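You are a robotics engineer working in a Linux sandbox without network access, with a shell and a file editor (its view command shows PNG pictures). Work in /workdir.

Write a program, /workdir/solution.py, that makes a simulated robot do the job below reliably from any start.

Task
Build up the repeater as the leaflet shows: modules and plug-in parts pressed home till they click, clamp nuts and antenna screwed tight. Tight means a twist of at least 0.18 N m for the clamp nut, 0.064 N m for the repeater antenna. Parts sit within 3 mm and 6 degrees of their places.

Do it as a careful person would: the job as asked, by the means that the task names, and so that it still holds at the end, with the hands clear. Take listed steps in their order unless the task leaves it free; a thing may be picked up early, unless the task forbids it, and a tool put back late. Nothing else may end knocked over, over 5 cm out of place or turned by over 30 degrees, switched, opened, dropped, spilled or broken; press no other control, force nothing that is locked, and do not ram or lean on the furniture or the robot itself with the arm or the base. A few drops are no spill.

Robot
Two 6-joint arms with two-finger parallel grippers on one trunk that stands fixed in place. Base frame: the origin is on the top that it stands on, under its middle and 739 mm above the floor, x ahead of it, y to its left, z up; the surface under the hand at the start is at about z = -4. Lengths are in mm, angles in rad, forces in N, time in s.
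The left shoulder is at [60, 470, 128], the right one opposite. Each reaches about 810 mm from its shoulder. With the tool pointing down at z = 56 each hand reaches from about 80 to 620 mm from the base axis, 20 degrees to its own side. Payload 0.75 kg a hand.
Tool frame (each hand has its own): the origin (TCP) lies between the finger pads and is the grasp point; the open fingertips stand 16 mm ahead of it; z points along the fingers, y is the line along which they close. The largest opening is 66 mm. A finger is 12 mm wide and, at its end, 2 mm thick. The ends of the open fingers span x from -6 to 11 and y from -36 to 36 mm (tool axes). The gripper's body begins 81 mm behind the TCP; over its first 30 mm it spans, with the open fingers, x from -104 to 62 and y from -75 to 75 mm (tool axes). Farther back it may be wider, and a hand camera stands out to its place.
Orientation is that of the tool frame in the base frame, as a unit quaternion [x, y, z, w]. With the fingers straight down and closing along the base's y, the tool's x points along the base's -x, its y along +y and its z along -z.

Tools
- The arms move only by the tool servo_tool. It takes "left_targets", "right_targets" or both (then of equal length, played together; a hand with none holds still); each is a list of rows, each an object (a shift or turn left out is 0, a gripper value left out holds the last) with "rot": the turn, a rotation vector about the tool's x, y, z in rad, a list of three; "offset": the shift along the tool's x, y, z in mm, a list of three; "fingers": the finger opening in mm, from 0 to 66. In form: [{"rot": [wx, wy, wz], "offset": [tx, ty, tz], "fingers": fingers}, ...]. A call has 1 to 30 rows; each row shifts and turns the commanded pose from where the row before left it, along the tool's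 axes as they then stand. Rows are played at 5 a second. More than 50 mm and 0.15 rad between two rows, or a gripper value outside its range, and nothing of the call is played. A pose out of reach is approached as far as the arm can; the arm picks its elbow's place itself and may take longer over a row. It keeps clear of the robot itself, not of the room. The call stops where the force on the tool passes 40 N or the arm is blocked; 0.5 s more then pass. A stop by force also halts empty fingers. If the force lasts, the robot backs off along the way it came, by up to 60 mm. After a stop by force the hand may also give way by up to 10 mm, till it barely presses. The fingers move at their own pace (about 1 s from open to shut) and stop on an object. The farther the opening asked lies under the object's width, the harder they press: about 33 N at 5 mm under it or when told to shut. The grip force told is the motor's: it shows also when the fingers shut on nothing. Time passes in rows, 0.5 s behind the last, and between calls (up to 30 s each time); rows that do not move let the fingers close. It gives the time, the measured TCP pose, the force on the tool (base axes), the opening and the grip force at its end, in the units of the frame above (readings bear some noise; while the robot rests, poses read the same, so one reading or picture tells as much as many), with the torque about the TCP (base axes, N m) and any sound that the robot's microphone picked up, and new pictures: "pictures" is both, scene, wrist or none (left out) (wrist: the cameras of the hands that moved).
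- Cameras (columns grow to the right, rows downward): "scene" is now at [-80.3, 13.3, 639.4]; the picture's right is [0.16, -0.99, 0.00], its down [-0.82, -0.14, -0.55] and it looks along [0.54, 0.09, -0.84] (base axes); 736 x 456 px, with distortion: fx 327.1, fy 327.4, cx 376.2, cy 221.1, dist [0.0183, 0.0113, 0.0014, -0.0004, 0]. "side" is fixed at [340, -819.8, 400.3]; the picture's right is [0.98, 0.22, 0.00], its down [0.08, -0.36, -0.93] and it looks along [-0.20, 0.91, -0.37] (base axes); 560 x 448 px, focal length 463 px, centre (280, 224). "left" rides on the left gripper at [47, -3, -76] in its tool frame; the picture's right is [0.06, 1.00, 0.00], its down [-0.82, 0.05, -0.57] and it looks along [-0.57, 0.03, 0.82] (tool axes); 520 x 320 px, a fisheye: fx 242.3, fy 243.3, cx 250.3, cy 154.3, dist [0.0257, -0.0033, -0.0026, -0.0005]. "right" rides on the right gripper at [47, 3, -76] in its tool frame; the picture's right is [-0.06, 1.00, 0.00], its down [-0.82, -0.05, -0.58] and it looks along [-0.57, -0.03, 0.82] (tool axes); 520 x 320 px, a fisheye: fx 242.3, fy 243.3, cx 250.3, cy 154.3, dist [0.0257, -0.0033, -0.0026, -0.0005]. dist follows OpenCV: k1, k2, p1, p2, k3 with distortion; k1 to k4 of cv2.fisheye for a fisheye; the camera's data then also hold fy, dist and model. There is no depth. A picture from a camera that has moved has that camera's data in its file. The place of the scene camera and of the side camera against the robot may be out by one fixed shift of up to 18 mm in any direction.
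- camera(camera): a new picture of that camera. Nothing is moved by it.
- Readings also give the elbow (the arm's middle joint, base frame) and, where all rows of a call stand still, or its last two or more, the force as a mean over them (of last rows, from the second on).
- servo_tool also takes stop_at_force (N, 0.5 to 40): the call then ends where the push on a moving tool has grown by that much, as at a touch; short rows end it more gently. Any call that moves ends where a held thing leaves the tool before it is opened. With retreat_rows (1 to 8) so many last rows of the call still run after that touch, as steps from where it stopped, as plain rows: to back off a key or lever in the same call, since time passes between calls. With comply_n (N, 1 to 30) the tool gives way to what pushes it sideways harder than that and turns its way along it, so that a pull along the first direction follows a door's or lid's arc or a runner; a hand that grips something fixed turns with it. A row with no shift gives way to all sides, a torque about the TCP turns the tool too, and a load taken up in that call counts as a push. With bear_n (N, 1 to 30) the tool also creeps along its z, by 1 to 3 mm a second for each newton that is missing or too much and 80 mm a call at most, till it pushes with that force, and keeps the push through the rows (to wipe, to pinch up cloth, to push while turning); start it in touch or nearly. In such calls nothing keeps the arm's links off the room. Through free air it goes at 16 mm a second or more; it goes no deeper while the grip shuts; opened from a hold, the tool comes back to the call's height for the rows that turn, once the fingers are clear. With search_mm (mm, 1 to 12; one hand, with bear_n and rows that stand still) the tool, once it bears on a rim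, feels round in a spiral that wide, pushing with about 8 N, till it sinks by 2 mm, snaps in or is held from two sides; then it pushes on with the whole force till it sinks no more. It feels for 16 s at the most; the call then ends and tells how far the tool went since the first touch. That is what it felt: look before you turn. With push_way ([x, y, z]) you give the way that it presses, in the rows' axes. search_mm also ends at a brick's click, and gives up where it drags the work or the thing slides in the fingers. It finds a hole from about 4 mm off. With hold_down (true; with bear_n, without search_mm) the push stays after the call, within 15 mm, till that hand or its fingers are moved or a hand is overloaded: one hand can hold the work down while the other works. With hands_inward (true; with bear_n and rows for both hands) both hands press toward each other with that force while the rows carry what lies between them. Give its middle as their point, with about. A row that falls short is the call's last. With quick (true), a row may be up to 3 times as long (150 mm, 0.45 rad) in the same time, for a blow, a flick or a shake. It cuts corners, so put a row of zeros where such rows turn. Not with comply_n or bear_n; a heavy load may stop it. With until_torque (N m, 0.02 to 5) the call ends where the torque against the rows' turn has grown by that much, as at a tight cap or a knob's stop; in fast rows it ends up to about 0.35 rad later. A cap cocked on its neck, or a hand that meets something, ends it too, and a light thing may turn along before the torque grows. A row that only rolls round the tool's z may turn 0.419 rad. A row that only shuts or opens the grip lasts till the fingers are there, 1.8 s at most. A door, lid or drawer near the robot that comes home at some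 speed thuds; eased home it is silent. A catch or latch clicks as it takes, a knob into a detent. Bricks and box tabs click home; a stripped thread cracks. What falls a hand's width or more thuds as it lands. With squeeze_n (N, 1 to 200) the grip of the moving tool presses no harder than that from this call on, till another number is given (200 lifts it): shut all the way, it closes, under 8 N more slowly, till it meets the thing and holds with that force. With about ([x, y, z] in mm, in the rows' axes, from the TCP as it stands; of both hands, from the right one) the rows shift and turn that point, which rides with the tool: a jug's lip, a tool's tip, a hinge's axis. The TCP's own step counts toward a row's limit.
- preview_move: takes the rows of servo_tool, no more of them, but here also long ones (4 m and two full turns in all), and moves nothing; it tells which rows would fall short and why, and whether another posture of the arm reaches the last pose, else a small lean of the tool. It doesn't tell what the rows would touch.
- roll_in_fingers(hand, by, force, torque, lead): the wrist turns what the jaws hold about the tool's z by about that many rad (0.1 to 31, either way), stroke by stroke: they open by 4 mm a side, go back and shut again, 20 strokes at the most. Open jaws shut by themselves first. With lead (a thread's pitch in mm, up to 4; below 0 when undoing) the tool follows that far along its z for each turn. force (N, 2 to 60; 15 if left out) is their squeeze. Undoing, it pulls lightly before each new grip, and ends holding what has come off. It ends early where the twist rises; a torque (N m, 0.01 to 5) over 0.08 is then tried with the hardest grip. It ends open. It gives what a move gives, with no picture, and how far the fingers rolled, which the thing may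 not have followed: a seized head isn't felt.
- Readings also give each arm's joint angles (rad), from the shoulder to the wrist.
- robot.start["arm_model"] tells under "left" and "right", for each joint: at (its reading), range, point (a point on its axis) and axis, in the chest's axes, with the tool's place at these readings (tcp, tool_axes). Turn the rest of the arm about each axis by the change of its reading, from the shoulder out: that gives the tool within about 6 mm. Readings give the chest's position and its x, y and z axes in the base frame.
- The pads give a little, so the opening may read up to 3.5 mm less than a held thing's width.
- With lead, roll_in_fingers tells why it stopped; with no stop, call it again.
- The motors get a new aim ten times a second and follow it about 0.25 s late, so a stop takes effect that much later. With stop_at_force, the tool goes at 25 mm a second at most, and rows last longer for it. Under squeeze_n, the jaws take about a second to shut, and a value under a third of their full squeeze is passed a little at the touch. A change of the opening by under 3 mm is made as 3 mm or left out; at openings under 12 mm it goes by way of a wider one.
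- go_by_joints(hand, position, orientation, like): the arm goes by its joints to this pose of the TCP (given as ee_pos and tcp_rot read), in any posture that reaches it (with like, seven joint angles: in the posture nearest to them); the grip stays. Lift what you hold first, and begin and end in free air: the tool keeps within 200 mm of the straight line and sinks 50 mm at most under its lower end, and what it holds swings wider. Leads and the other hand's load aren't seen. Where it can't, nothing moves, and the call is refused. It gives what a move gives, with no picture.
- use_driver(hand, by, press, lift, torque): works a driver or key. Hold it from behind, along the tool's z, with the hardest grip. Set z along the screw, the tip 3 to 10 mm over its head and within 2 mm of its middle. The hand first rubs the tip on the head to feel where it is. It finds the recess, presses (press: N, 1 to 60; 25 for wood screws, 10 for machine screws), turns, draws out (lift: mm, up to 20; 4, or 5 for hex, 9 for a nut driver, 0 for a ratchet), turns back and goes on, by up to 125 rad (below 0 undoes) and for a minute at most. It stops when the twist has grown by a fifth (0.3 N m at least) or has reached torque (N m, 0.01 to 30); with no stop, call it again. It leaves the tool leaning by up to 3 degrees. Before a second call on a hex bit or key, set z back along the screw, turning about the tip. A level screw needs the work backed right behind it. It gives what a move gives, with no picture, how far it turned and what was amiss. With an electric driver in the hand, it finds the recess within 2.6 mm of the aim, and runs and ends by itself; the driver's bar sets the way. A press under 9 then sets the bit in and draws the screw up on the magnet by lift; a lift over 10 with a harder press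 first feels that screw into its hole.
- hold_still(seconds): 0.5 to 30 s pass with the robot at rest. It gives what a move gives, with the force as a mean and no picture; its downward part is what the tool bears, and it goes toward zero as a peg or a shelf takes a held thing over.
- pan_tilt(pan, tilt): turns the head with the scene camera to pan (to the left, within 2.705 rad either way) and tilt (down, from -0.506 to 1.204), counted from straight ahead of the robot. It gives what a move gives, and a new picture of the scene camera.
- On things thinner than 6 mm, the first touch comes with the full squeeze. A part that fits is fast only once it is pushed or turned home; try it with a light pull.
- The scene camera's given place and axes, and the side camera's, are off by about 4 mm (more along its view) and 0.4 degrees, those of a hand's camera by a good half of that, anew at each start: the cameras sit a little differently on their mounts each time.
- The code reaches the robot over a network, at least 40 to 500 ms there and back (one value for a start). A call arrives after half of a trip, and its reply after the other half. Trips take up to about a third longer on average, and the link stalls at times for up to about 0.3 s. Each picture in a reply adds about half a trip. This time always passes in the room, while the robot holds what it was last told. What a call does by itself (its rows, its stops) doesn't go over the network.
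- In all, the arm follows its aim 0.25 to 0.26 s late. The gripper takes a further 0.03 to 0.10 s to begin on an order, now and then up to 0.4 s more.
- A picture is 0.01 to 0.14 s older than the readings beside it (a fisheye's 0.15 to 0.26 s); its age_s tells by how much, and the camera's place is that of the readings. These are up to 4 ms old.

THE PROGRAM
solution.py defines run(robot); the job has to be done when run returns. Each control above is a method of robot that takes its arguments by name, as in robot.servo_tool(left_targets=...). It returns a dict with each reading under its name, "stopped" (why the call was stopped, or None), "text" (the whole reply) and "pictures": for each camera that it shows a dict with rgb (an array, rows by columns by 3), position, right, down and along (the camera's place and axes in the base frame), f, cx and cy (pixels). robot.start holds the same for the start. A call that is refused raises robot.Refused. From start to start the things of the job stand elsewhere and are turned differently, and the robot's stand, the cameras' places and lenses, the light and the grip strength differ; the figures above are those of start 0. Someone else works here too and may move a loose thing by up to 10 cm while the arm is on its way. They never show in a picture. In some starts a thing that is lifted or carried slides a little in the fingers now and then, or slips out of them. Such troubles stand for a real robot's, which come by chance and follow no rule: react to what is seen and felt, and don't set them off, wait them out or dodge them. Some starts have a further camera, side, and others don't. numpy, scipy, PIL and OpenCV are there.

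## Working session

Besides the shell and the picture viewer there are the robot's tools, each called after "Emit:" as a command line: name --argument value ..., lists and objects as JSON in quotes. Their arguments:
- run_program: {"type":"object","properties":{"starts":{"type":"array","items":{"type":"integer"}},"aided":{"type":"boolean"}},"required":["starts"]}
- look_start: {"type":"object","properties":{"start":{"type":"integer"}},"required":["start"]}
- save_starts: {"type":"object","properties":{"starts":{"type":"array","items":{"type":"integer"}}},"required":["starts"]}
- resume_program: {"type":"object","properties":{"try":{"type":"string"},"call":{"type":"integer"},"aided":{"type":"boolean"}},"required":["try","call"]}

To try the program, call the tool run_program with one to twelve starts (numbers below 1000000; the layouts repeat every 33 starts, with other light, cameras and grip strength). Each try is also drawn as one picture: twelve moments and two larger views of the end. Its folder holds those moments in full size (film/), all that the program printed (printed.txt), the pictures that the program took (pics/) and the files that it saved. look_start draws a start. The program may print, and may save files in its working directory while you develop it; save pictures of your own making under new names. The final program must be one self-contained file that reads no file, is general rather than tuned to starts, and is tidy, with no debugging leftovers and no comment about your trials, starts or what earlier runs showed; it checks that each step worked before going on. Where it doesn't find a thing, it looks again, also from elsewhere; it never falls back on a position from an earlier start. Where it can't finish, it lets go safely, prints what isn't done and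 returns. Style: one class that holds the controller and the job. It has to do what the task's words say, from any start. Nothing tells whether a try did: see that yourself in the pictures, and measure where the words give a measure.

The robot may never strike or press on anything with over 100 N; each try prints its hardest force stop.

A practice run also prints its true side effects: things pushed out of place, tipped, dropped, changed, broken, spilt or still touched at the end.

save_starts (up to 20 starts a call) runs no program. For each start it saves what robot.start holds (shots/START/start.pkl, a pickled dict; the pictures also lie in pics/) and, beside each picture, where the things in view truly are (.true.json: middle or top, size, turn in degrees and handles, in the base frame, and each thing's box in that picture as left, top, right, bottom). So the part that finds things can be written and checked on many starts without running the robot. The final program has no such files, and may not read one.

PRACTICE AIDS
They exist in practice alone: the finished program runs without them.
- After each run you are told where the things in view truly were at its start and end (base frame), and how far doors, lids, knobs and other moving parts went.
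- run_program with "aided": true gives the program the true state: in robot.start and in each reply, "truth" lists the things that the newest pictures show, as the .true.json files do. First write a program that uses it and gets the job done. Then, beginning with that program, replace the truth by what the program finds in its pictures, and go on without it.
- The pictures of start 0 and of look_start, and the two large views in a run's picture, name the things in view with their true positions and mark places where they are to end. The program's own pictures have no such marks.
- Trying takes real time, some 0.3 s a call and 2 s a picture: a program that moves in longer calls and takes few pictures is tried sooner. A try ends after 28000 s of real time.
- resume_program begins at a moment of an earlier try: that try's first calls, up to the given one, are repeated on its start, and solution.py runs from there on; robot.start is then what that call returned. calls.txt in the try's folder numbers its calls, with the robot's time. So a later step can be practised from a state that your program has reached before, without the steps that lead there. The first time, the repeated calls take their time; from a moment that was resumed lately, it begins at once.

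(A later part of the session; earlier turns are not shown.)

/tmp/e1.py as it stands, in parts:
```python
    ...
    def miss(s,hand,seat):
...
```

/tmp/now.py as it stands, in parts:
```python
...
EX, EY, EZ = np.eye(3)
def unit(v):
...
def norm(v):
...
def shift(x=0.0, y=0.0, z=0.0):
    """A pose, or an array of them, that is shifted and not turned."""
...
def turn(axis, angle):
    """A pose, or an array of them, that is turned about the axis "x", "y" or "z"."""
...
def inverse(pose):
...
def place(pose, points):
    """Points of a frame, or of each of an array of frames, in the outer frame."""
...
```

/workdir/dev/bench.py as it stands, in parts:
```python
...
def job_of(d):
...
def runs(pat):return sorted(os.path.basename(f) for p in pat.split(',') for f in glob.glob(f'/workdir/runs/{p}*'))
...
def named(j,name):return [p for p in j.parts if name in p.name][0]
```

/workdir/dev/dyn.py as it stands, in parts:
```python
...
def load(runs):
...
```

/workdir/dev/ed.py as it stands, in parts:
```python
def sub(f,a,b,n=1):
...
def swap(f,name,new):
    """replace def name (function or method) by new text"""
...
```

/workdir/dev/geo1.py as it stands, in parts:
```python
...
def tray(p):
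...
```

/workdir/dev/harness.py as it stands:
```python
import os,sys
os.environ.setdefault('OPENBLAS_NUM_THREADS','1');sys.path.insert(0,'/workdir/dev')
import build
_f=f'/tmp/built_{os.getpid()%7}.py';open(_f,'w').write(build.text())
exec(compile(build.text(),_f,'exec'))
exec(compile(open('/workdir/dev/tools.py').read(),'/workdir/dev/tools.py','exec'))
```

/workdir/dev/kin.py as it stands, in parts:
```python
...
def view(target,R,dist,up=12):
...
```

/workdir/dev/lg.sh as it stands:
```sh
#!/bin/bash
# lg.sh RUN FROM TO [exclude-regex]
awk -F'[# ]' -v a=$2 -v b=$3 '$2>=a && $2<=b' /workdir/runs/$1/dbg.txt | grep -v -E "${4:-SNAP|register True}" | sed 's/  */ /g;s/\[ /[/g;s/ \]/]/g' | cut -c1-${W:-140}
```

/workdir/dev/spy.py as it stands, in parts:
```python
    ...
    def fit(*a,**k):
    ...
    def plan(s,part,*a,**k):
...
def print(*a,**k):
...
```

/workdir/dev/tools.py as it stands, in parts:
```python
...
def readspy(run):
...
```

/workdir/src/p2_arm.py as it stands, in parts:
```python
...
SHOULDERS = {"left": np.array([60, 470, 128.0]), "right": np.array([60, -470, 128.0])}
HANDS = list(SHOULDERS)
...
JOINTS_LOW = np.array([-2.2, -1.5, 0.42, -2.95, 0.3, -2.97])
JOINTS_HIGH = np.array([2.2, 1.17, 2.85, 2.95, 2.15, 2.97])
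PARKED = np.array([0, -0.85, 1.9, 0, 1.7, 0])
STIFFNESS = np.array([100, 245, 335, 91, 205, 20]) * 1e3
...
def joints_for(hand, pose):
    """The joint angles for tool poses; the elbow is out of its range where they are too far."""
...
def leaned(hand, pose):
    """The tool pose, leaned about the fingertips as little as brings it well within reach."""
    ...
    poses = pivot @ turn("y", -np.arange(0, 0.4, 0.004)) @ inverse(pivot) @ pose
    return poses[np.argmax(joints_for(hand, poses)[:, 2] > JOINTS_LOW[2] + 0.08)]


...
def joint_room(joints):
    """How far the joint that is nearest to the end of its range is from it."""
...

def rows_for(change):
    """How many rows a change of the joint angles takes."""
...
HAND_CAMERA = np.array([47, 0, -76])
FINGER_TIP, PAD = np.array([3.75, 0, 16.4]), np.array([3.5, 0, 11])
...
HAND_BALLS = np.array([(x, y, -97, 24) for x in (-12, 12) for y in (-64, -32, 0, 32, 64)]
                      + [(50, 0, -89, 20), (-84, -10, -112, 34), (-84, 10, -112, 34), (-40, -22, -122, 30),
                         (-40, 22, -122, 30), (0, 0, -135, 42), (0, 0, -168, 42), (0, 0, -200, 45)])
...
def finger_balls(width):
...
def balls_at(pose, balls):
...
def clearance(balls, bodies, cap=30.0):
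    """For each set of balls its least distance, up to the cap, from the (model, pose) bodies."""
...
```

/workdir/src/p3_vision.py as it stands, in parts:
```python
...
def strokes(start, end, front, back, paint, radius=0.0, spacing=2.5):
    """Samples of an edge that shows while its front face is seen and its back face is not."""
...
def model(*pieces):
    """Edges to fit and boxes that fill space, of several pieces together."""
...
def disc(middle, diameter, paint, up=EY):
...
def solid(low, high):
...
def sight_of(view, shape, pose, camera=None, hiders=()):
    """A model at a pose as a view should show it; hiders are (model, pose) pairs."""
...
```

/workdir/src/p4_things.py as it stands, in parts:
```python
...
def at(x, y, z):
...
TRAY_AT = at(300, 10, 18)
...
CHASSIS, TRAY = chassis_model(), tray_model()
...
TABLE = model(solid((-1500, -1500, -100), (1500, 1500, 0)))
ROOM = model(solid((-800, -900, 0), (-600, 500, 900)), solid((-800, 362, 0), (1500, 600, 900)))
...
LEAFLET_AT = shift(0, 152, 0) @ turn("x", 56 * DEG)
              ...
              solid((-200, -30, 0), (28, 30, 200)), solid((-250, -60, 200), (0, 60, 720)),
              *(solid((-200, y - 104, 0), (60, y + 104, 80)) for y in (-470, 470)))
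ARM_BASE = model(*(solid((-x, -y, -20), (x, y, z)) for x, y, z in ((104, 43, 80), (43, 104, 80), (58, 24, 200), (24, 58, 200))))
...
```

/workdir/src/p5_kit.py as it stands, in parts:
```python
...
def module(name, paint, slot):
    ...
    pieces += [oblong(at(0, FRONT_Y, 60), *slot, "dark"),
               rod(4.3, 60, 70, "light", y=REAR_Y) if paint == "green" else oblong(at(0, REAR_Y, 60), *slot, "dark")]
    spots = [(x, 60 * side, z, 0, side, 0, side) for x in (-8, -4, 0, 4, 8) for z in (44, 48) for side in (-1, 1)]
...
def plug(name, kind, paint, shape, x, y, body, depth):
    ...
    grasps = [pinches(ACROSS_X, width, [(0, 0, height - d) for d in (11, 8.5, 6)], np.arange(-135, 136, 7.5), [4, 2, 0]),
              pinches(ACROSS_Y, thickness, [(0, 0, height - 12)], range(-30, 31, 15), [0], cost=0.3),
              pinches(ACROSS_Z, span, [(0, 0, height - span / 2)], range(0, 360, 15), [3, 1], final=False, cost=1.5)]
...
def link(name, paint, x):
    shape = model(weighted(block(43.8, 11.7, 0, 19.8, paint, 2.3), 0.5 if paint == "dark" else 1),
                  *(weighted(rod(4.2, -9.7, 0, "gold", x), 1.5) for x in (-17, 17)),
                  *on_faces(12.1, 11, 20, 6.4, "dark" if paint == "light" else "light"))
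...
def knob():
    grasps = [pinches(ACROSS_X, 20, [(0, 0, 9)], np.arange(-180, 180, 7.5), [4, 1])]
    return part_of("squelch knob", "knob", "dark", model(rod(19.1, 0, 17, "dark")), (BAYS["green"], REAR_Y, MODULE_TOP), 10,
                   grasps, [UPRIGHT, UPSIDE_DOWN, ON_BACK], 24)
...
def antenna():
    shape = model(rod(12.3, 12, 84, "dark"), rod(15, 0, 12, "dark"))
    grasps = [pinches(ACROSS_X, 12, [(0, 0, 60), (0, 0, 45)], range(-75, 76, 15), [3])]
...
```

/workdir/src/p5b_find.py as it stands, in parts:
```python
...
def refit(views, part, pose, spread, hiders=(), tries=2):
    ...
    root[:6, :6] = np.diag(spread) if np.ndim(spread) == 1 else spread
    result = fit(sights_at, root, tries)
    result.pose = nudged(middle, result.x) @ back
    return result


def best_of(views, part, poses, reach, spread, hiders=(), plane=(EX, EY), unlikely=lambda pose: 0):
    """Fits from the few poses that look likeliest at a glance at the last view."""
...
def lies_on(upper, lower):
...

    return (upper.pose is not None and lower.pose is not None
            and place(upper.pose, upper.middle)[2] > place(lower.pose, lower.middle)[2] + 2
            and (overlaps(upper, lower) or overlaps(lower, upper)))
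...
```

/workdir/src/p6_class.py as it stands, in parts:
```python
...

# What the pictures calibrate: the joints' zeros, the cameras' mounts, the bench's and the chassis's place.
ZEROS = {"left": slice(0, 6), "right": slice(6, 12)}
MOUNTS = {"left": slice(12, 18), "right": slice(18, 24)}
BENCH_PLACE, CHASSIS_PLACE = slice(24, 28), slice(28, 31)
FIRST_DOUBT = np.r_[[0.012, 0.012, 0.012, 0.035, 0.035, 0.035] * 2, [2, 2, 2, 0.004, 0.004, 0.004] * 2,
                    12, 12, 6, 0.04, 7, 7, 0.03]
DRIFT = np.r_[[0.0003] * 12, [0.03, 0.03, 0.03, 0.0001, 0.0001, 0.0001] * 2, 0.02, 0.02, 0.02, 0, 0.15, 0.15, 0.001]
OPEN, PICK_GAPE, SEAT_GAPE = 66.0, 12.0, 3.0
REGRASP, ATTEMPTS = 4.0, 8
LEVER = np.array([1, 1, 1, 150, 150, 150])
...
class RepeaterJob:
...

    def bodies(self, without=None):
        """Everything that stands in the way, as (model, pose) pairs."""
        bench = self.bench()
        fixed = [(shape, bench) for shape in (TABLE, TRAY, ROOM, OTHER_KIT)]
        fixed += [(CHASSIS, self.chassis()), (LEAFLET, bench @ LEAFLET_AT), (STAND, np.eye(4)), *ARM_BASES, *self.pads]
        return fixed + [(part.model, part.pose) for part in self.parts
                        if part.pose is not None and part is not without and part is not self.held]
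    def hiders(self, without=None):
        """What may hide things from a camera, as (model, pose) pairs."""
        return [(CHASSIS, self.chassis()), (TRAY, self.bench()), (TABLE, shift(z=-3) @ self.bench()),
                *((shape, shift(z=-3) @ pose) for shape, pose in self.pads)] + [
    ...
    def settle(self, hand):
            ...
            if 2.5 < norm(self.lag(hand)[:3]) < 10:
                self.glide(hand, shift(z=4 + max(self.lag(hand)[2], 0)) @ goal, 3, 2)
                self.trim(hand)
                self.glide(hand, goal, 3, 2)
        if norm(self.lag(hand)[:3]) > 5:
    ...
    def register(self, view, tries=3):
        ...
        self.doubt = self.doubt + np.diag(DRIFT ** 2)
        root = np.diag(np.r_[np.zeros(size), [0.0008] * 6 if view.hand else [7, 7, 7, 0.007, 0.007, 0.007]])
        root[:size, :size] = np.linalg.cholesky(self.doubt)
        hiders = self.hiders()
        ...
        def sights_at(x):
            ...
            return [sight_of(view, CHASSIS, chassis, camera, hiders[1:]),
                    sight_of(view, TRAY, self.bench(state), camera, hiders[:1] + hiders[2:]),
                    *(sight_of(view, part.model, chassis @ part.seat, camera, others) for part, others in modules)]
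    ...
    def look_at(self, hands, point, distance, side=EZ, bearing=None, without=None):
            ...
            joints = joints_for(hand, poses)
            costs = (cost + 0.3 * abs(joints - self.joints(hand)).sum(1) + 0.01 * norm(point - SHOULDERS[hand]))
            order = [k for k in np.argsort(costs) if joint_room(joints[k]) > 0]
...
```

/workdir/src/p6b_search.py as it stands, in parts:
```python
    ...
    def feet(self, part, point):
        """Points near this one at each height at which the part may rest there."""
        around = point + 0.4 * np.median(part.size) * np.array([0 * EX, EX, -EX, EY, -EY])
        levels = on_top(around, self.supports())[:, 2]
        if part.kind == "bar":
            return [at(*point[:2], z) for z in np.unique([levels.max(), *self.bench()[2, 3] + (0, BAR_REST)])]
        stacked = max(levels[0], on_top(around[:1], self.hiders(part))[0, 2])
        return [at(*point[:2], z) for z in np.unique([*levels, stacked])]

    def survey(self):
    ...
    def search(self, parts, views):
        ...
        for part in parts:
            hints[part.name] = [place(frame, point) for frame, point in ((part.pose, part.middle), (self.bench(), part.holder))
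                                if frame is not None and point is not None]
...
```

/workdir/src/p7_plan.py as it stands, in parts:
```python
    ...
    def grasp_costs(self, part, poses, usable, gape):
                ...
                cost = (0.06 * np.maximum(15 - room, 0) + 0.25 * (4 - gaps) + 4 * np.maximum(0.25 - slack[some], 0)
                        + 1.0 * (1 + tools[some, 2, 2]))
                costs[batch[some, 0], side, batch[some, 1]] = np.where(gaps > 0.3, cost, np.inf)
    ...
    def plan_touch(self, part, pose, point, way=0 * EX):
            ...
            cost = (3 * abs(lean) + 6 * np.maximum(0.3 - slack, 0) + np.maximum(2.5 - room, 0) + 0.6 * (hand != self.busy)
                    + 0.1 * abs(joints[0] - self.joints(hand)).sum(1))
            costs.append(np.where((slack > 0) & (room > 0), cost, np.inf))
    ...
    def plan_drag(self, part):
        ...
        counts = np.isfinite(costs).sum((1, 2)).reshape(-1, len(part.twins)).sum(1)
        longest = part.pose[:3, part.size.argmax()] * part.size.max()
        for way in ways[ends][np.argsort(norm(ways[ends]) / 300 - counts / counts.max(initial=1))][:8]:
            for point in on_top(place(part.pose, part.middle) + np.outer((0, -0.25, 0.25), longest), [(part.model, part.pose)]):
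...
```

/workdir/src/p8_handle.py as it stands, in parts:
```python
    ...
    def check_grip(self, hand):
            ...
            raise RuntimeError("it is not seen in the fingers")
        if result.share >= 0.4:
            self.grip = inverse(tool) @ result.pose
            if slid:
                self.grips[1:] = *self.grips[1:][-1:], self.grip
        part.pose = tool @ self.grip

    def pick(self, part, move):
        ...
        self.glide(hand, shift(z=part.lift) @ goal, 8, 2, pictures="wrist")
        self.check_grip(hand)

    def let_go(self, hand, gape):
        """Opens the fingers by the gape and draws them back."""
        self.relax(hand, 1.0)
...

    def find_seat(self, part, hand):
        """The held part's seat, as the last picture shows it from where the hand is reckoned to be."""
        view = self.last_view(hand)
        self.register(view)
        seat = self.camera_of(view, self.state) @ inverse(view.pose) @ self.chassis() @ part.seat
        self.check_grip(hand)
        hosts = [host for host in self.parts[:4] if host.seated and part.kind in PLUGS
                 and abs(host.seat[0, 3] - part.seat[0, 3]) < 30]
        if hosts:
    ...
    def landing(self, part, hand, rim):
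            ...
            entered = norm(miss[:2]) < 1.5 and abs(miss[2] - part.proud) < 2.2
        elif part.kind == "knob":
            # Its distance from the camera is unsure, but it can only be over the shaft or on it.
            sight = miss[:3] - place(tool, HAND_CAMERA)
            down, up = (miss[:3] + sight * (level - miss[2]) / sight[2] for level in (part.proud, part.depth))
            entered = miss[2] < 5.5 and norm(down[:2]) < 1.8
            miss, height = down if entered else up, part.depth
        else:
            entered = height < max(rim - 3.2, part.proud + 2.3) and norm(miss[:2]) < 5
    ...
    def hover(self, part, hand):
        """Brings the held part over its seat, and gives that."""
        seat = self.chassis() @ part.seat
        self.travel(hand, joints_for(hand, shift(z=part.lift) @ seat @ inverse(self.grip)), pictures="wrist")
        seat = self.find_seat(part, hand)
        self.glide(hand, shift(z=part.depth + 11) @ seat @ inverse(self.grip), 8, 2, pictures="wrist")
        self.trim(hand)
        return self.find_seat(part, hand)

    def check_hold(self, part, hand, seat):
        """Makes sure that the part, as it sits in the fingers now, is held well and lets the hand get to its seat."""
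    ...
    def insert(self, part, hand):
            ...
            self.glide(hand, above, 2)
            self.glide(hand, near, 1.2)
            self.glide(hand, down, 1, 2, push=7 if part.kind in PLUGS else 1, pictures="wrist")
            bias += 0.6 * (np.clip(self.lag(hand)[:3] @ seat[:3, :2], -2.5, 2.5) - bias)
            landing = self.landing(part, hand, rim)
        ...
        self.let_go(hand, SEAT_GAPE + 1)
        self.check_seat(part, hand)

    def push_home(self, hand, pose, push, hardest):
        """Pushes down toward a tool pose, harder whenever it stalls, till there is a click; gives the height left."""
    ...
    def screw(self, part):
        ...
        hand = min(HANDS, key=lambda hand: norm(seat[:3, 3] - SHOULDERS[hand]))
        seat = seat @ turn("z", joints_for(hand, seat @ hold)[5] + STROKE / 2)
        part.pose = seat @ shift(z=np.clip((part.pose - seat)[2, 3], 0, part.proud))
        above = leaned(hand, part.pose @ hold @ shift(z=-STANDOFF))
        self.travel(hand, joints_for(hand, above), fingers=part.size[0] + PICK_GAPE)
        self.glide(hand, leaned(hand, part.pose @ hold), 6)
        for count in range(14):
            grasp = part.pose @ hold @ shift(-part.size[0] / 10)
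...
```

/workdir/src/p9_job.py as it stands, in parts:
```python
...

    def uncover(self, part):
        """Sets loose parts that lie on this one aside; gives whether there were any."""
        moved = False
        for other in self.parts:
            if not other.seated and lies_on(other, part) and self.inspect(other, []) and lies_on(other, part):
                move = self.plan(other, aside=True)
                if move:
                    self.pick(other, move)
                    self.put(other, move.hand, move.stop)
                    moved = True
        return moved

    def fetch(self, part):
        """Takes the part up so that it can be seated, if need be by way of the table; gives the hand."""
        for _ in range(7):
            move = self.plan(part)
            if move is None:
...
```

```bash
cd /workdir/dev && cat > e3.py <<'EOF'
from ed import *
# rods with a profile
swap('p3','rod','''
def rod(diameters, levels, paint, x=0.0, y=0.0):
    """An upright round body with these diameters at these levels."""
    diameters, centres = np.broadcast_to(diameters, len(levels)), np.array([(x, y, z) for z in levels], float)
    edges = [np.vstack([strokes(*centres[ends], 0 * EX, 0 * EX, paint, spacing=2) for ends in ([0, -1], [-1, 0])])]
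    edges[0][:, 12] = np.interp(edges[0][:, 2], levels, diameters) / 2
    for end, facing in ((-1, 1), (0, -1)):
        near = disc(centres[end], diameters[end], paint, facing * EY).edges
        near[:, 9:12] = unit(near[:, :3] - centres[end])
        far = np.c_[near[:, :3], -near[:, 3:6], near[:, 9:12], near[:, 6:9], near[:, 12:]]
        edges += [near, far]
    halves = np.outer(diameters[1:] + diameters[:-1], EX + EY) / 4
    return Record(edges=np.vstack(edges), boxes=list(np.stack([centres[:-1] - halves, centres[1:] + halves], 1)))
''')
sub('p5','rod(4.3, 60, 70, "light", y=REAR_Y)','rod(4.3, (60, 70), "light", y=REAR_Y)')
sub('p5','rod(4.2, -9.7, 0, "gold", x)','rod(4.2, (-9.7, 0), "gold", x)')
sub('p5','rod(19.1, 0, 17, "dark")','rod(19.1, (0, 17), "dark")')
sub('p5','model(rod(12.3, 12, 84, "dark"), rod(15, 0, 12, "dark"))','model(rod((15.2, 14.8, 12.5, 11.7), (0, 24, 38, 84), "dark"))')
EOF
python e3.py; cat > bG.py <<'EOF'
# bG.py RUNPAT regex [v]: re-run the chains of grip fits
from bench import *
S=[]
for run in runs(sys.argv[1]):
    last=None
    for tag,n,d in readspy(run):
        if tag=='search' or not re.search(sys.argv[2],d['name']):continue
        if tag=='pick':
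            if last:print()
            last=None
        if tag!='grip':continue
        j=job_of(d);p=named(j,d['name']);v=fat(d['view']);tool=d['tool']
        if last is None:grips,shares,last=[d['grip']],[.72],1;g0=d['grip'];print(run[9:],n,end=': ');k=0
        r,sl=find_grip(v,p,tool,grips,max(shares[-2:]));shares.append(r.share);g=inverse(tool)@r.pose;S.append(r.share);k+=1
        if sl:grips[1:]=*grips[1:][-1:],g
        e=(r.pose-tool@g0)[:3,3];hx=unit(tool[:3,0]*(1,1,0))
        if k<9:print(f'{"S" if sl else "g"}{r.share*100:.0f}({e@hx:.1f},{e[2]:.0f})',end=' ')
    if last:print()
print(np.percentile(S,[0,5,20,50]))
EOF
python bG.py 022,020 antenna
```

```text
136 915: g73(-0.6,2) g85(-0.5,1) g83(-0.8,1) g84(-1.2,0) g77(-1.6,0) S75(-1.0,0) g82(-1.0,1) g76(-0.7,1) 
136 990: S39(-4.6,12) S24(0.0,-1) 
136 1003: g82(1.3,1) g84(-0.6,-0) g80(-0.4,0) g76(-0.1,0) 
137 735: g89(-1.4,1) g86(-1.1,1) g90(-0.8,1) g87(-2.0,1) 
139 880: S86(-2.1,-0) g84(-2.4,0) g88(-2.0,0) g83(-3.3,0) 
140 885: g73(1.4,-0) S87(-10.1,0) g86(-9.6,-1) g87(-11.0,-2) 
142 920: g88(-0.8,1) g82(-1.1,0) g84(-0.7,-0) g82(-1.8,-0) g84(-1.8,-0) 
157 821: g88(-1.9,1) g81(-1.0,0) g91(-1.3,0) S82(0.6,0) 
160 819: g81(-2.5,1) S84(-3.6,-2) g88(-3.0,-1) g85(-5.4,-2) g87(-4.9,-1) g85(-6.4,-3) 
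199 982: g89(-1.2,1) S88(-1.9,1) g84(-1.5,1) S79(-2.9,0) g77(-2.3,0) g80(-2.3,-0) g80(-2.8,-0) g82(-0.7,-1) 
199 1057: g78(1.7,1) g81(-1.1,1) g75(-0.8,1) g77(-0.4,1) 
201 752: g86(-1.6,1) g86(-1.3,0) g90(-1.1,0) g89(-2.0,-0) 
202 674: g73(2.1,-2) S83(-8.7,-0) g87(-8.1,-1) g86(-9.8,-2) S75(-9.6,-1) g80(-10.7,-1) g83(-10.5,-1) S75(-10.9,0) 
202 764: g80(0.7,1) S72(-0.8,0) S67(-0.7,-0) g77(-0.5,-0) 
204 720: g89(-1.8,1) S77(-0.7,1) S81(-0.9,1) g86(-1.8,1) 
207 711: g88(-1.1,1) g85(-1.0,1) g87(-0.8,1) g87(-1.7,1) 
208 755: S81(-1.6,-0) g77(-2.0,0) g83(-1.3,0) g81(-1.7,0) 
209 660: g83(-1.4,0) g84(-0.7,0) g85(-0.6,0) g80(-2.4,-1) 
210 810: g78(2.9,1) g84(3.2,1) g78(3.1,-1) g84(2.9,0) 
[0.24 0.73 0.78 0.83]
```

```bash
cd /workdir/dev && cat > t45.py <<'EOF'
from bench import *
for prof in [((15.2, 14.8, 12.5, 11.7), (0, 24, 38, 84)),((14.5,15.5, 14.8, 12.5, 11.7), (0,2, 24, 38, 84)),((15.8, 15, 12.5, 11.7), (0, 24, 38, 84)),((15.8, 15, 12.5, 11.7), (0, 24, 38, 85))]:
  R=[]
  for run in '020_start137 020_start139 020_start157 022_start201 022_start204 022_start207 022_start208 022_start209'.split():
    E=[(n,d) for tag,n,d in readspy(run) if tag=='grip' and d['name']=='antenna'];o=[]
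    line=[l for l in open(f'/workdir/runs/{run}/dbg.txt') if l.startswith(f'#{E[-1][0]} ') and 'miss' in l][0];miss=np.array(re.search(r'\[(.*?)\]',line)[1].split(),float)
    dl=E[-1][1];j=job_of(dl);true=inverse(dl['tool'])@shift(*-(j.chassis()[:3,:2]@miss[:2]))@dl['out'];hx=unit(dl['tool'][:3,0]*(1,1,0))
    for n,d in E:
        p=named(j,'antenna');p.model=model(rod(*prof,'dark'));r,_=find_grip(fat(d['view']),p,d['tool'],[E[0][1]['grip']],.7)
        o+=[(dl['tool']@inverse(d['tool'])@r.pose-dl['tool']@true)[:3,3]@hx,r.share]
    R.append(o)
  print(prof,np.mean(R,0),np.std(R,0)[::2])
EOF
python t45.py
```

```text
((15.2, 14.8, 12.5, 11.7), (0, 24, 38, 84)) [1.02 0.86 1.49 0.81 1.49 0.86 1.54 0.83] [0.73 0.94 0.71 2.51]
((14.5, 15.5, 14.8, 12.5, 11.7), (0, 2, 24, 38, 84)) [1.99 0.85 2.45 0.83 2.01 0.84 1.83 0.83] [1.68 0.61 0.76 1.72]
((15.8, 15, 12.5, 11.7), (0, 24, 38, 84)) [0.57 0.88 1.35 0.8  1.03 0.85 1.04 0.82] [0.69 0.59 0.71 2.55]
((15.8, 15, 12.5, 11.7), (0, 24, 38, 85)) [0.88 0.83 1.22 0.79 0.77 0.86 2.84 0.78] [0.92 0.57 0.72 2.14]
```

```bash
cd /workdir/dev && sed -i 's/^for prof in .*/for prof in [None,((15.2, 14.8, 12.5, 11.7), (0, 24, 38, 84)),((15.8, 15, 12.5, 11.7), (0, 24, 38, 84)),((16,16,15, 15, 12.5, 12), (0,5,6, 24, 38, 84)),((16,15, 12.5, 12), (0, 24, 38, 84))]:/; s/p.model=model(rod(\*prof,.dark.));/p.model=model(rod(*prof,"dark")) if prof else model(rod(12.3,(12,84),"dark"),rod(15,(0,12),"dark"));/; s/np.std(R,0)\[::2\])/np.std(R,0)[::2],np.array(R)[:,4].round(1),np.array(R)[:,6].round(1))/' t45.py && python t45.py
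```

```text
None [1.32 0.69 1.5  0.69 1.49 0.72 1.16 0.7 ] [1.03 1.03 0.66 2.26] [1.8 2.3 2.1 1.6 0.9 1.5 0.1 1.8] [ 0.8  7.1  0.5  0.6 -0.3  0.5 -0.3  0.5]
((15.2, 14.8, 12.5, 11.7), (0, 24, 38, 84)) [1.02 0.86 1.49 0.81 1.49 0.86 1.54 0.83] [0.73 0.94 0.71 2.51] [ 1.8  2.2  2.2  1.5  1.   1.4 -0.1  1.9] [ 0.6  7.2  4.1  0.5 -0.3  0.4 -0.4  0.1]
((15.8, 15, 12.5, 11.7), (0, 24, 38, 84)) [0.57 0.88 1.35 0.8  1.03 0.85 1.04 0.82] [0.69 0.59 0.71 2.55] [ 1.4  1.8  1.7  1.   0.5  0.9 -0.5  1.4] [-0.   6.8  3.6 -0.1 -0.7 -0.1 -0.7 -0.5]
((16, 16, 15, 15, 12.5, 12), (0, 5, 6, 24, 38, 84)) [1.54 0.84 1.59 0.81 1.05 0.85 2.65 0.81] [1.42 0.69 0.69 1.46] [ 1.3  1.8  1.8  1.2  0.5  1.  -0.5  1.3] [ 3.4  3.1  3.6  3.   2.9  3.  -1.2  3.5]
((16, 15, 12.5, 12), (0, 24, 38, 84)) [0.38 0.87 1.22 0.81 0.9  0.87 1.42 0.82] [0.69 0.62 0.68 2.65] [ 1.1  1.7  1.6  1.   0.4  0.8 -0.6  1.2] [-0.   6.7  3.6 -0.3 -1.1 -0.1 -1.   3.5]
```

```bash
cd /workdir/dev && sed -i 's/^for prof in .*/for len_,prof in itertools.product((.5,.3,.15),[((15.8, 15, 12.5, 11.7), (0, 24, 38, 84))]):/; s/find_grip(fat(d\[.view.\])/find_grip(fat(dict(d["view"],leniency=len_))/' t45.py && python t45.py; python cr.py 4 300 120+ 020_start139:antenna:0:2000:grip 020_start157:antenna:0:2000:grip
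```

```text
((15.8, 15, 12.5, 11.7), (0, 24, 38, 84)) [0.57 0.88 1.35 0.8  1.03 0.85 1.04 0.82] [0.69 0.59 0.71 2.55] [ 1.4  1.8  1.7  1.   0.5  0.9 -0.5  1.4] [-0.   6.8  3.6 -0.1 -0.7 -0.1 -0.7 -0.5]
((15.8, 15, 12.5, 11.7), (0, 24, 38, 84)) [0.55 0.84 0.7  0.81 0.99 0.82 0.52 0.79] [0.67 0.86 0.7  2.38] [ 1.3  1.8  1.7  1.   0.5  0.8 -0.5  1.3] [-0.1  6.8  0.  -0.2 -0.7 -0.3 -0.8 -0.5]
((15.8, 15, 12.5, 11.7), (0, 24, 38, 84)) [0.54 0.82 0.68 0.8  0.98 0.81 0.52 0.79] [0.67 0.87 0.7  2.39] [ 1.3  1.8  1.7  1.   0.5  0.8 -0.5  1.3] [-0.1  6.8  0.  -0.2 -0.7 -0.3 -0.8 -0.6]
8
```

View /workdir/v/a.png

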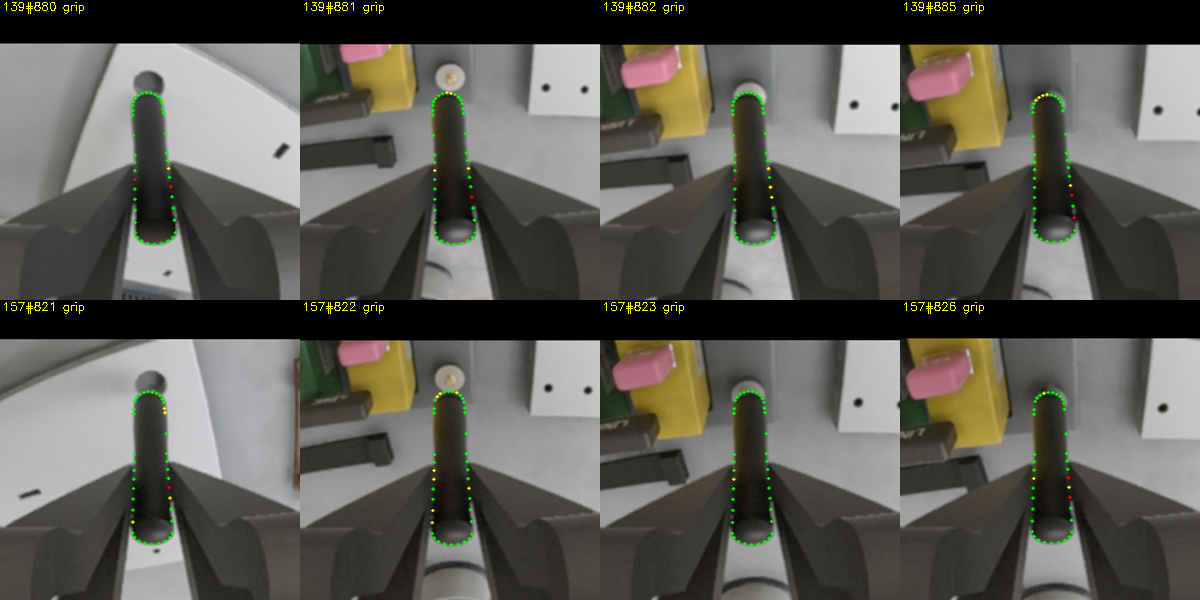

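```bash
cd /workdir/dev && cat > e4.py <<'EOF'
from ed import *
sub('p5','(15.2, 14.8, 12.5, 11.7)','(15.8, 15, 12.5, 11.7)')
# 1 near reach
sub('p2','''PARKED = np.array''','''# With the elbow straighter than this, the hand may truly be far from where it is read.
STRETCHED = 0.7
PARKED = np.array''')
sub('p2','joints_for(hand, poses)[:, 2] > JOINTS_LOW[2] + 0.08)]','joints_for(hand, poses)[:, 2] > STRETCHED)]')
sub('p2','''def rows_for(change):''','''def stretch(joints):
    return np.maximum(STRETCHED - joints[..., 2], 0)


def rows_for(change):''')
sub('p6','''        root = np.diag(np.r_[np.zeros(size), [0.0008] * 6 if view.hand else [7, 7, 7, 0.007, 0.007, 0.007]])
''','''        jitter = (0.0008 + 0.08 * stretch(view.joints), 0.0008) if view.hand else (7, 0.007)
        root = np.diag(np.r_[np.zeros(size), np.repeat(jitter, 3)])
''')
sub('p6','''            costs = (cost + 0.3 * abs(joints - self.joints(hand)).sum(1) + 0.01 * norm(point - SHOULDERS[hand]))''',
'''            costs = (cost + 0.3 * abs(joints - self.joints(hand)).sum(1) + 12 * stretch(joints)
                     + 0.01 * norm(point - SHOULDERS[hand]))''')
sub('p7','''                        + 1.0 * (1 + tools[some, 2, 2]))''','''                        + (1 + tools[some, 2, 2]) + 12 * stretch(joints[:, some]).max(0))''')
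sub('p7','''                    + 0.1 * abs(joints[0] - self.joints(hand)).sum(1))''','''                    + 0.1 * abs(joints[0] - self.joints(hand)).sum(1) + 12 * stretch(joints[:2]).max(0))''')
# 3 tray
sub('p6','''# What the pictures calibrate: the joints' zeros, the cameras' mounts, the bench's and the chassis's place.''',
'''# What the pictures calibrate: the joints' zeros, the cameras' mounts and the places of bench, chassis and tray.''')
sub('p6','BENCH_PLACE, CHASSIS_PLACE = slice(24, 28), slice(28, 31)','BENCH_PLACE, CHASSIS_PLACE, TRAY_PLACE = slice(24, 28), slice(28, 31), slice(31, 34)')
sub('p6','12, 12, 6, 0.04, 7, 7, 0.03]','12, 12, 6, 0.04, 7, 7, 0.03, 0.1, 0.1, 0.001]')
sub('p6','''DRIFT = np.r_[[0.0003] * 12, [0.03, 0.03, 0.03, 0.0001, 0.0001, 0.0001] * 2, 0.02, 0.02, 0.02, 0, 0.15, 0.15, 0.001]''',
'''DRIFT = np.r_[[0.0003] * 12, [0.03, 0.03, 0.03, 0.0001, 0.0001, 0.0001] * 2,
              0.02, 0.02, 0.02, 0, 0.15, 0.15, 0.001, 0.1, 0.1, 0.0005]
SHOVE = np.array([12, 12, 0.06])''')
sub('p6','''    def bodies(self, without=None):''','''    def tray(self, state=None):
        x, y, yaw = (self.state if state is None else state)[TRAY_PLACE]
        return self.bench(state) @ shift(*TRAY_AT + (x, y, 0)) @ turn("z", yaw) @ shift(*-TRAY_AT)

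    def bodies(self, without=None):''')
sub('p6','''        fixed = [(shape, bench) for shape in (TABLE, TRAY, ROOM, OTHER_KIT)]
        fixed += [(CHASSIS, self.chassis()), (LEAFLET, bench @ LEAFLET_AT), (STAND, np.eye(4)), *ARM_BASES, *self.pads]
''','''        fixed = [(TABLE, bench), (TRAY, self.tray()), (ROOM, bench), (OTHER_KIT, bench), (CHASSIS, self.chassis()),
                 (LEAFLET, bench @ LEAFLET_AT), (STAND, np.eye(4)), *ARM_BASES, *self.pads]
''')
sub('p6','(TRAY, self.bench()), (TABLE','(TRAY, self.tray()), (TABLE')
sub('p6','sight_of(view, TRAY, self.bench(state)','sight_of(view, TRAY, self.tray(state)')
sub('p6','''        result = fit(sights_at, root, tries)
        good =''','''        result = fit(sights_at, root, tries)
        for own, sights in ((CHASSIS_PLACE, np.arange(len(modules) + 2) != 1), (TRAY_PLACE, [1])):
            if view.hand and result.found[sights].sum() < 0.5 * result.sought[sights].sum() - 5:
                shoved = fit(sights_at, np.c_[root, np.eye(len(root))[:, own] * SHOVE], tries)
                result = shoved if shoved.share > result.share + 0.1 else result
        good =''')
sub('p6b','(self.bench(), part.holder)','(self.tray(), part.holder)')
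# 8 plates, settle
sub('p4','''              *(solid((-200, y - 104, 0), (60, y + 104, 80)) for y in (-470, 470)))''',
'''              *(solid((-200, y - 106, -20), (x, y + 106, z)) for y in (-470, 470) for x, z in ((60, 80), (176, 20))))''')
sub('p6','''                self.glide(hand, shift(z=4 + max(self.lag(hand)[2], 0)) @ goal, 3, 2)
                self.trim(hand)
                self.glide(hand, goal, 3, 2)''','''                self.glide(hand, shift(z=8 + max(self.lag(hand)[2], 0)) @ goal, 2, 2)
                self.trim(hand)
                self.glide(hand, goal, 1.5, 2)''')
# 7
sub('p5','range(-30, 31, 15), [0], cost=0.3)','range(-60, 61, 15), [0], cost=0.3)')
sub('p7','''        longest = part.pose''','''        spare = clearance(balls_at(poses[ends], part.balls), self.bodies(part)[1:], 40.0)
        longest = part.pose''')
sub('p7','np.argsort(norm(ways[ends]) / 300 - counts / counts.max(initial=1))','np.argsort(norm(ways[ends]) / 300 - spare / 100 - counts / counts.max(initial=1))')
EOF
python e4.py; cat > t46.py <<'EOF'
from bench import *
S=pickle.load(open('states.pkl','rb'));print(type(S),len(S))
for k,s in (S.items() if isinstance(S,dict) else enumerate(S)):
    j=RepeaterJob(Record(start=None));j.state[:31]=s[:31] if np.ndim(s[0])==0 else s[0];o=[]
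    for p in j.parts:
        if p.kind in TORQUES:
            hold=shift(z=max(p.top-24,3.5)+FINGER_TIP[2])@turn('y',np.pi);seat=j.chassis()@p.seat;h=min(HANDS,key=lambda h:norm(seat[:3,3]-SHOULDERS[h]))
            o.append(round(np.degrees(np.arccos(-leaned(h,seat@shift(z=5)@hold)[2,2]+0)),1))
    if max(o):print(k,o,end='; ')
EOF
python t46.py
```

```text
<class 'dict'> 4
8 [np.float64(0.0), np.float64(0.9), np.float64(0.0)]; 
```

```bash
cd /workdir/dev && cat > t46.py <<'EOF'
from bench import *
for k in range(33):
    st=pickle.load(open(f'/workdir/shots/{k}/start.pkl','rb'));j=RepeaterJob(Record(start=st))
    if not j.find_bench(j.last_view('scene')):print(k,'?',end='; ');continue
    o=[]
    for p in j.parts:
        if p.kind in TORQUES:
            hold=shift(z=max(p.top-24,3.5)+FINGER_TIP[2])@turn('y',np.pi);seat=j.chassis()@p.seat;h=min(HANDS,key=lambda h:norm(seat[:3,3]-SHOULDERS[h]))
            o.append(float(round(np.degrees(np.arccos(-leaned(h,seat@shift(z=5)@hold)[2,2]+0)),1)))
    if max(o):print(k,o,end='; ')
EOF
time python t46.py
```

```text
4 [0.0, 1.6, 0.0]; 8 [0.0, 2.1, 0.0]; 20 [0.0, 2.5, 0.0]; 30 [0.0, 2.5, 0.0]; 
real	0m30.501s
user	0m29.970s
sys	0m0.503s
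```

```bash
cd /workdir/dev && cat > e5.py <<'EOF'
from ed import *
open('/workdir/src/p5b_find.py','a').write('''

def plumbed(view, part, pose, known):
    """The pose, moved along the line of sight to where the part is if it has at most slid down from a known pose."""
    middle = place(pose, part.middle)
    sight, step = unit(middle - view.pose[:3, 3]), place(known, part.middle) - middle
    weighed = sight * (1, 1, 2 if norm(np.cross(sight, step)) < 2.2 else 0.03)
    return shift(*sight * (weighed @ step) / (weighed @ sight)) @ pose
''')
sub('p8','''        if result.share >= 0.4:
            self.grip = inverse(tool) @ result.pose
''','''        if result.share >= 0.4:
            # The outline of the dark knob tells little of its distance.
            pose = plumbed(view, part, result.pose, tool @ self.grips[0]) if part.kind == "knob" else result.pose
            self.grip = inverse(tool) @ pose
''')
sub('p8','''        elif part.kind == "knob":
            # Its distance from the camera is unsure, but it can only be over the shaft or on it.
            sight = miss[:3] - place(tool, HAND_CAMERA)
            down, up = (miss[:3] + sight * (level - miss[2]) / sight[2] for level in (part.proud, part.depth))
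            entered = miss[2] < 5.5 and norm(down[:2]) < 1.8
            miss, height = down if entered else up, part.depth
''','')
sub('p8','''            self.glide(hand, near, 1.2)
            self.glide(hand, down, 1, 2, push=7 if part.kind in PLUGS else 1, pictures="wrist")
''','''            if part.kind == "knob":
                self.feel(hand)
            else:
                self.glide(hand, near, 1.2)
                self.glide(hand, down, 1, 2, push=7 if part.kind in PLUGS else 1, pictures="wrist")
''')
sub('p8','''    def push_home(self''','''    def feel(self, hand):
        """Lowers the held part lightly, and feels round till it sinks."""
        self.command("servo_tool", **{f"{hand}_targets": [{}] * 3}, bear_n=4, search_mm=3.5,
                     push_way=(-self.tool(hand)[2, :3]).tolist())
        self.take_aim(hand)
        self.relax(hand, 5, pictures="wrist")

    def push_home(self''')
sub('p8','''    def find_seat(self, part, hand):
        """The held part's seat, as the last picture shows it from where the hand is reckoned to be."""
        view = self.last_view(hand)
        self.register(view)
        seat = self.camera_of(view, self.state) @ inverse(view.pose) @ self.chassis() @ part.seat
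        self.check_grip(hand)
''','''    def find_seat(self, part, hand):
        """The part's seat, as the last picture shows it from where the hand is reckoned to be."""
        view = self.last_view(hand)
        self.register(view)
        seat = self.camera_of(view, self.state) @ inverse(view.pose) @ self.chassis() @ part.seat
        if self.held:
            self.check_grip(hand)
''')
sub('p8','''        seat = seat @ turn("z", joints_for(hand, seat @ hold)[5] + STROKE / 2)
        part.pose = seat @ shift(z=np.clip((part.pose - seat)[2, 3], 0, part.proud))
        above = leaned(hand, part.pose @ hold @ shift(z=-STANDOFF))
        self.travel(hand, joints_for(hand, above), fingers=part.size[0] + PICK_GAPE)
        self.glide(hand, leaned(hand, part.pose @ hold), 6)
''','''        start = turn("z", joints_for(hand, seat @ hold)[5] + STROKE / 2) @ shift(z=np.clip((part.pose - seat)[2, 3], 0, part.proud))
        above = leaned(hand, seat @ start @ hold @ shift(z=-STANDOFF))
        self.travel(hand, joints_for(hand, above), fingers=part.size[0] + PICK_GAPE, pictures="wrist")
        seat = self.find_seat(part, hand)
        part.pose = seat @ start
        self.glide(hand, leaned(hand, part.pose @ hold), 6, 2)
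        self.settle(hand)
''')
sub('p8','''        self.check_seat(part, hand)
        if (part.pose - seat)[2, 3] > 4:
''','''        reckoned = part.pose[2, 3]
        self.check_seat(part, hand)
        if min(reckoned, part.pose[2, 3]) > seat[2, 3] + 3.4:
''')
# 6
swap('p8','check_hold','''
    def check_room(self, hand, pose):
        """Makes sure that the hand can bring the held part, as that sits in the fingers now, to a pose."""
        tool = pose @ inverse(self.grip)
        room = clearance(balls_at(tool, np.r_[HAND_BALLS, finger_balls(self.opening(hand))]), self.bodies())
        if room < -2.5 or joint_room(joints_for(hand, tool)) < -0.08:
            raise RuntimeError("it has slid too far in the fingers")

    def check_hold(self, part, hand, seat):
        """Makes sure that the part is held well enough to be seated."""
        self.check_room(hand, seat @ shift(z=part.proud))
        if clearance(np.r_[FINGER_TIP - 2 * EZ, 0][None], [(part.model, self.grip)]) > 0:
            raise RuntimeError("it hangs by its edge")
''')
sub('p8','''        self.check_grip(hand)
        goal = pose @ inverse(self.grip)
''','''        self.check_grip(hand)
        self.check_room(hand, pose)
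        goal = pose @ inverse(self.grip)
''')
sub('p8','''        seat = self.chassis() @ part.seat
        self.travel(hand, joints_for(hand, shift(z=part.lift) @ seat @ inverse(self.grip)), pictures="wrist")
        seat = self.find_seat(part, hand)
''','''        seat = self.chassis() @ part.seat
        self.check_room(hand, shift(z=part.lift - 15) @ seat)
        self.travel(hand, joints_for(hand, shift(z=part.lift) @ seat @ inverse(self.grip)), pictures="wrist")
        seat = self.find_seat(part, hand)
        self.check_room(hand, shift(z=part.depth + 5) @ seat)
''')
# 5
sub('p6b','''        around = point + 0.4 * np.median(part.size) * np.array([0 * EX, EX, -EX, EY, -EY])
''','''        around = point + max(0.4 * np.median(part.size), 12) * np.array([0 * EX, EX, -EX, EY, -EY])
''')
sub('p6b','''        stacked = max(levels[0], on_top(around[:1], self.hiders(part))[0, 2])
        return [at(*point[:2], z) for z in np.unique([*levels, stacked])]
''','''        stacked = np.maximum(levels, on_top(around, self.hiders(part))[:, 2])
        return [at(*point[:2], z) for z in np.unique([*levels, stacked[0], stacked.max()])]
''')
swap('p9','uncover','''
    def uncover(self, part):
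        """Sets loose parts that lie on this one aside; gives whether there were any."""
        moved = False
        for other in self.parts:
            if other is part or other.seated or other.pose is None or part.pose is None:
                continue
            if (clearance(balls_at(other.pose, other.balls), [(part.model, part.pose)]) < 12
                    and self.inspect(other, []) and lies_on(other, part)):
                move = self.plan(other, aside=True)
                if move:
                    self.pick(other, move)
                    self.put(other, move.hand, move.stop)
                    moved = True
        return moved
''')
sub('p5b','''    return (upper.pose is not None and lower.pose is not None
            and place(upper.pose, upper.middle)[2]''','''    return (place(upper.pose, upper.middle)[2]''')
EOF
python e5.py; cat > t47.py <<'EOF'
from bench import *
for run in runs('020,022,027'):
    g0=None
    for tag,n,d in readspy(run):
        if d['name']!='squelch knob':continue
        if tag=='pick':g0=None;print()
        if tag!='grip':continue
        if g0 is None:g0=d['grip'];print(run[9:],n,end=': ');k=0
        p=knob();v=Record(pose=d['view']['pose']);known=d['tool']@g0;m=place(d['out'],p.middle);s=unit(m-v.pose[:3,3]);st=m-place(known,p.middle);k+=1
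        if k<16:print(f"{np.cross(s,st)@d['tool'][:3,1]:.1f}",end=' ')
EOF
python t47.py; W=150 ./lg.sh 022_start223 575 660 'host|register|fingers' | head -40
```

```text
136 743: 2.3 2.7 2.6 2.6 3.1 3.6 4.8 
137 639: -0.4 -0.8 -0.9 -1.0 -2.6 
137 669: -1.0 -0.8 -1.2 -1.0 -1.1 -1.1 -1.1 -1.2 -1.2 -1.2 
139 760: -0.9 -0.8 -0.9 -1.0 -1.3 -0.9 -0.9 -0.9 -0.8 -1.1 -0.9 -1.2 -1.2 -5.6 
139 834: -0.3 -0.1 -0.2 -0.5 -1.4 -1.0 
140 655: -0.4 -0.6 -0.5 -1.1 -0.9 -1.1 -0.6 -1.2 -0.9 -0.9 -0.9 -1.0 -1.1 -1.3 -0.8 
140 742: -0.5 -0.6 -0.7 -0.6 -0.6 -0.7 -0.7 -0.8 -0.7 -0.8 -0.8 -0.8 -0.7 -0.8 -0.8 
140 833: -0.2 -0.4 -0.4 -0.4 -0.6 -0.6 
142 793: -0.8 -0.6 -0.3 
157 777: -0.4 -0.2 -0.4 -0.4 -0.6 
160 778: -0.7 -0.6 -0.5 0.4 
199 798: -0.1 2.0 0.0 1.2 1.7 1.8 1.2 0.6 1.4 -0.4 2.2 0.1 0.0 1.3 -0.0 
199 887: -0.5 -0.4 -0.7 -1.0 -0.9 -1.3 -1.2 -1.0 -1.0 -1.1 -1.1 
201 703: -0.5 -0.5 -0.5 -0.3 -2.1 
202 640: 0.0 0.4 0.4 0.5 
204 680: -0.5 -0.5 -0.5 -0.8 -0.6 
207 675: -0.0 0.0 0.1 -0.1 
208 712: -0.5 -0.4 -0.5 -0.6 -0.5 
209 627: 0.4 0.4 0.5 0.2 
210 647: 0.1 -0.4 -0.4 -0.5 -0.5 -0.5 -0.5 -0.5 -0.4 -0.5 -0.6 -0.7 -0.6 -0.6 -0.7 

210 5: -0.1 -0.5 -0.6 0.4 -1.1 -1.7 -0.1 -1.5 -1.0 -1.2 -1.7 -1.6 -1.3 -1.7 -2.1 #576 1398 check_seat 0.97/31 [0.4 -0.1 2.6 2.7 0.3 0.2]
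#579 1407 press left 6 [0.2 1.3 1.8] [-4.7 5.6 5.]
#580 1408 press left 8 [1.3 0.6 1.6] [-1.4 2. 11.6]
#581 1410 servo_tool: None | heard: snap
#581 1410 press left 13 [1.3 0.6 0.6] [-3. 2.7 15.5]
#582 1411 DONE front fuse
#582 1411 BEGIN teal crystal
#584 1424 inspect teal crystal right 0.45 True [138. -17. 5.] [-0. -1. 0.] [0.52]
#585 1428 inspect teal crystal right 0.45 True [138. -16. 6.] [0. -1. 0.] [0.46, 0.55]
#587 1439 SEARCH teal crystal [138. -15. 5.] .48* .52 .49 .48
#588 1444 inspect teal crystal right 0.58 True [137. -17. 6.] [0. -1. -0.] [0.76]
#589 1448 inspect teal crystal right 0.61 True [138. -16. 6.] [0. -1. -0.] [0.77, 0.8]
#589 1448 PLAN teal crystal right w20 c7.0 g0.6 -23>-23 [140. -220. 6.]
#590 1452 pick 0.43/9 [0.5 0.1 2.5 -0. 2.9 -0.]
#594 1459 SLID 0.52/53 [0.2 -1.8 9. -0. 0.3 -0.1]
#595 1465 SLID 0.35/51 [-0.8 5. -8.8 0.1 -0.6 -0.]
#600 1472 PLAN teal crystal left w20 c1.7 g0.6 -45>45 seat
#604 1489 pick 0.48/38 [0.2 -0.4 3.7 -0.5 2.3 0.1]
#608 1496 SLID 0.54/37 [-0.1 0.6 -2.6 2.5 -0. 0.1]
#609 1501 grip 0.66/37 [0.3 -0.1 0.4 0.3 -0. 0.1]
#610 1503 SLID 0.64/37 [0.3 -0.1 0.5 0.2 0. 0.]
#613 1508 grip 0.69/39 [-0. 0.2 4.1 -4.4 0.1 -0.1]
#613 1508 miss [-0.4 0.4 9.5 -4. 0.2 -0.3] [-2.6 2.8 12.7] out aim [0. 0.] lag [-0.6 0.7 3.6]
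#618 1516 grip 0.70/39 [-0. 0.1 3.8 -4. 0.1 0.]
#618 1516 miss [1.3 -0.7 8.9 1.1 -0.1 -0.2] [-3.7 0.8 15.2] out aim [0. -1.2] lag [1. 0.7 5.2]
#623 1523 grip 0.65/39 [0.1 0.2 2.8 -3.1 -0. 0.1]
#623 1523 miss [1.1 2.4 8.2 1.6 -0.2 -0.1] [-1.8 -1.9 13.8] out aim [0.2 1.5] lag [1.2 0.8 4.7]
#628 1530 grip 0.67/39 [0. 0.1 3.4 -3.5 0.1 -0.]
#628 1530 miss [0.2 -2.1 8.4 -0.1 -0.1 -0.1] [-1.6 -2.6 13.5] out aim [-0.2 -1.5] lag [1.3 0.5 4.2]
#633 1537 grip 0.66/39 [-0. 0. 4.3 -4.5 0.1 -0.1]
#633 1537 miss [0.5 0.8 9.3 -0.5 -0.1 -0.5] [-2.7 -2.2 15.3] out aim [-0.2 1.5] lag [1.6 0.1 4.2]
#638 1544 grip 0.70/37 [-0.3 0.9 -1.9 0.3 0. -0.]
#638 1544 miss [-0.2 1. 2.9 5.3 -0.2 -0.1] [-1.1 -1.1 14.] IN aim [-0.8 -0.8] lag [2.1 -0.2 5.1]
#639 1546 push left 13 [0. 0. 2.9] [-0.3 2.6 6.2]
#640 1547 push left 18 [0.1 0. 2.9] [-0.7 4.6 9.1]
#641 1548 push left 23 [0. -0. 2.8] [-2.4 4.4 14.5]
#642 1550 grip 0.69/39 [-0.1 0. 3.9 -4.1 0.2 -0.1]
#642 1550 miss [-0.2 -0.8 8.8 0.8 -0.1 -0.1] [-1.1 3.1 5.9] out aim [-0.8 -0.8] lag [0.1 0.1 0.]
#647 1557 grip 0.67/39 [-0.1 0.1 3.6 -3.8 0.1 0.]
#647 1557 miss [-0.1 1.4 8.6 0.6 -0.2 0.1] [-2.6 -1.2 13.3] out aim [-0.8 2.] lag [2.3 -0.8 4.9]
```

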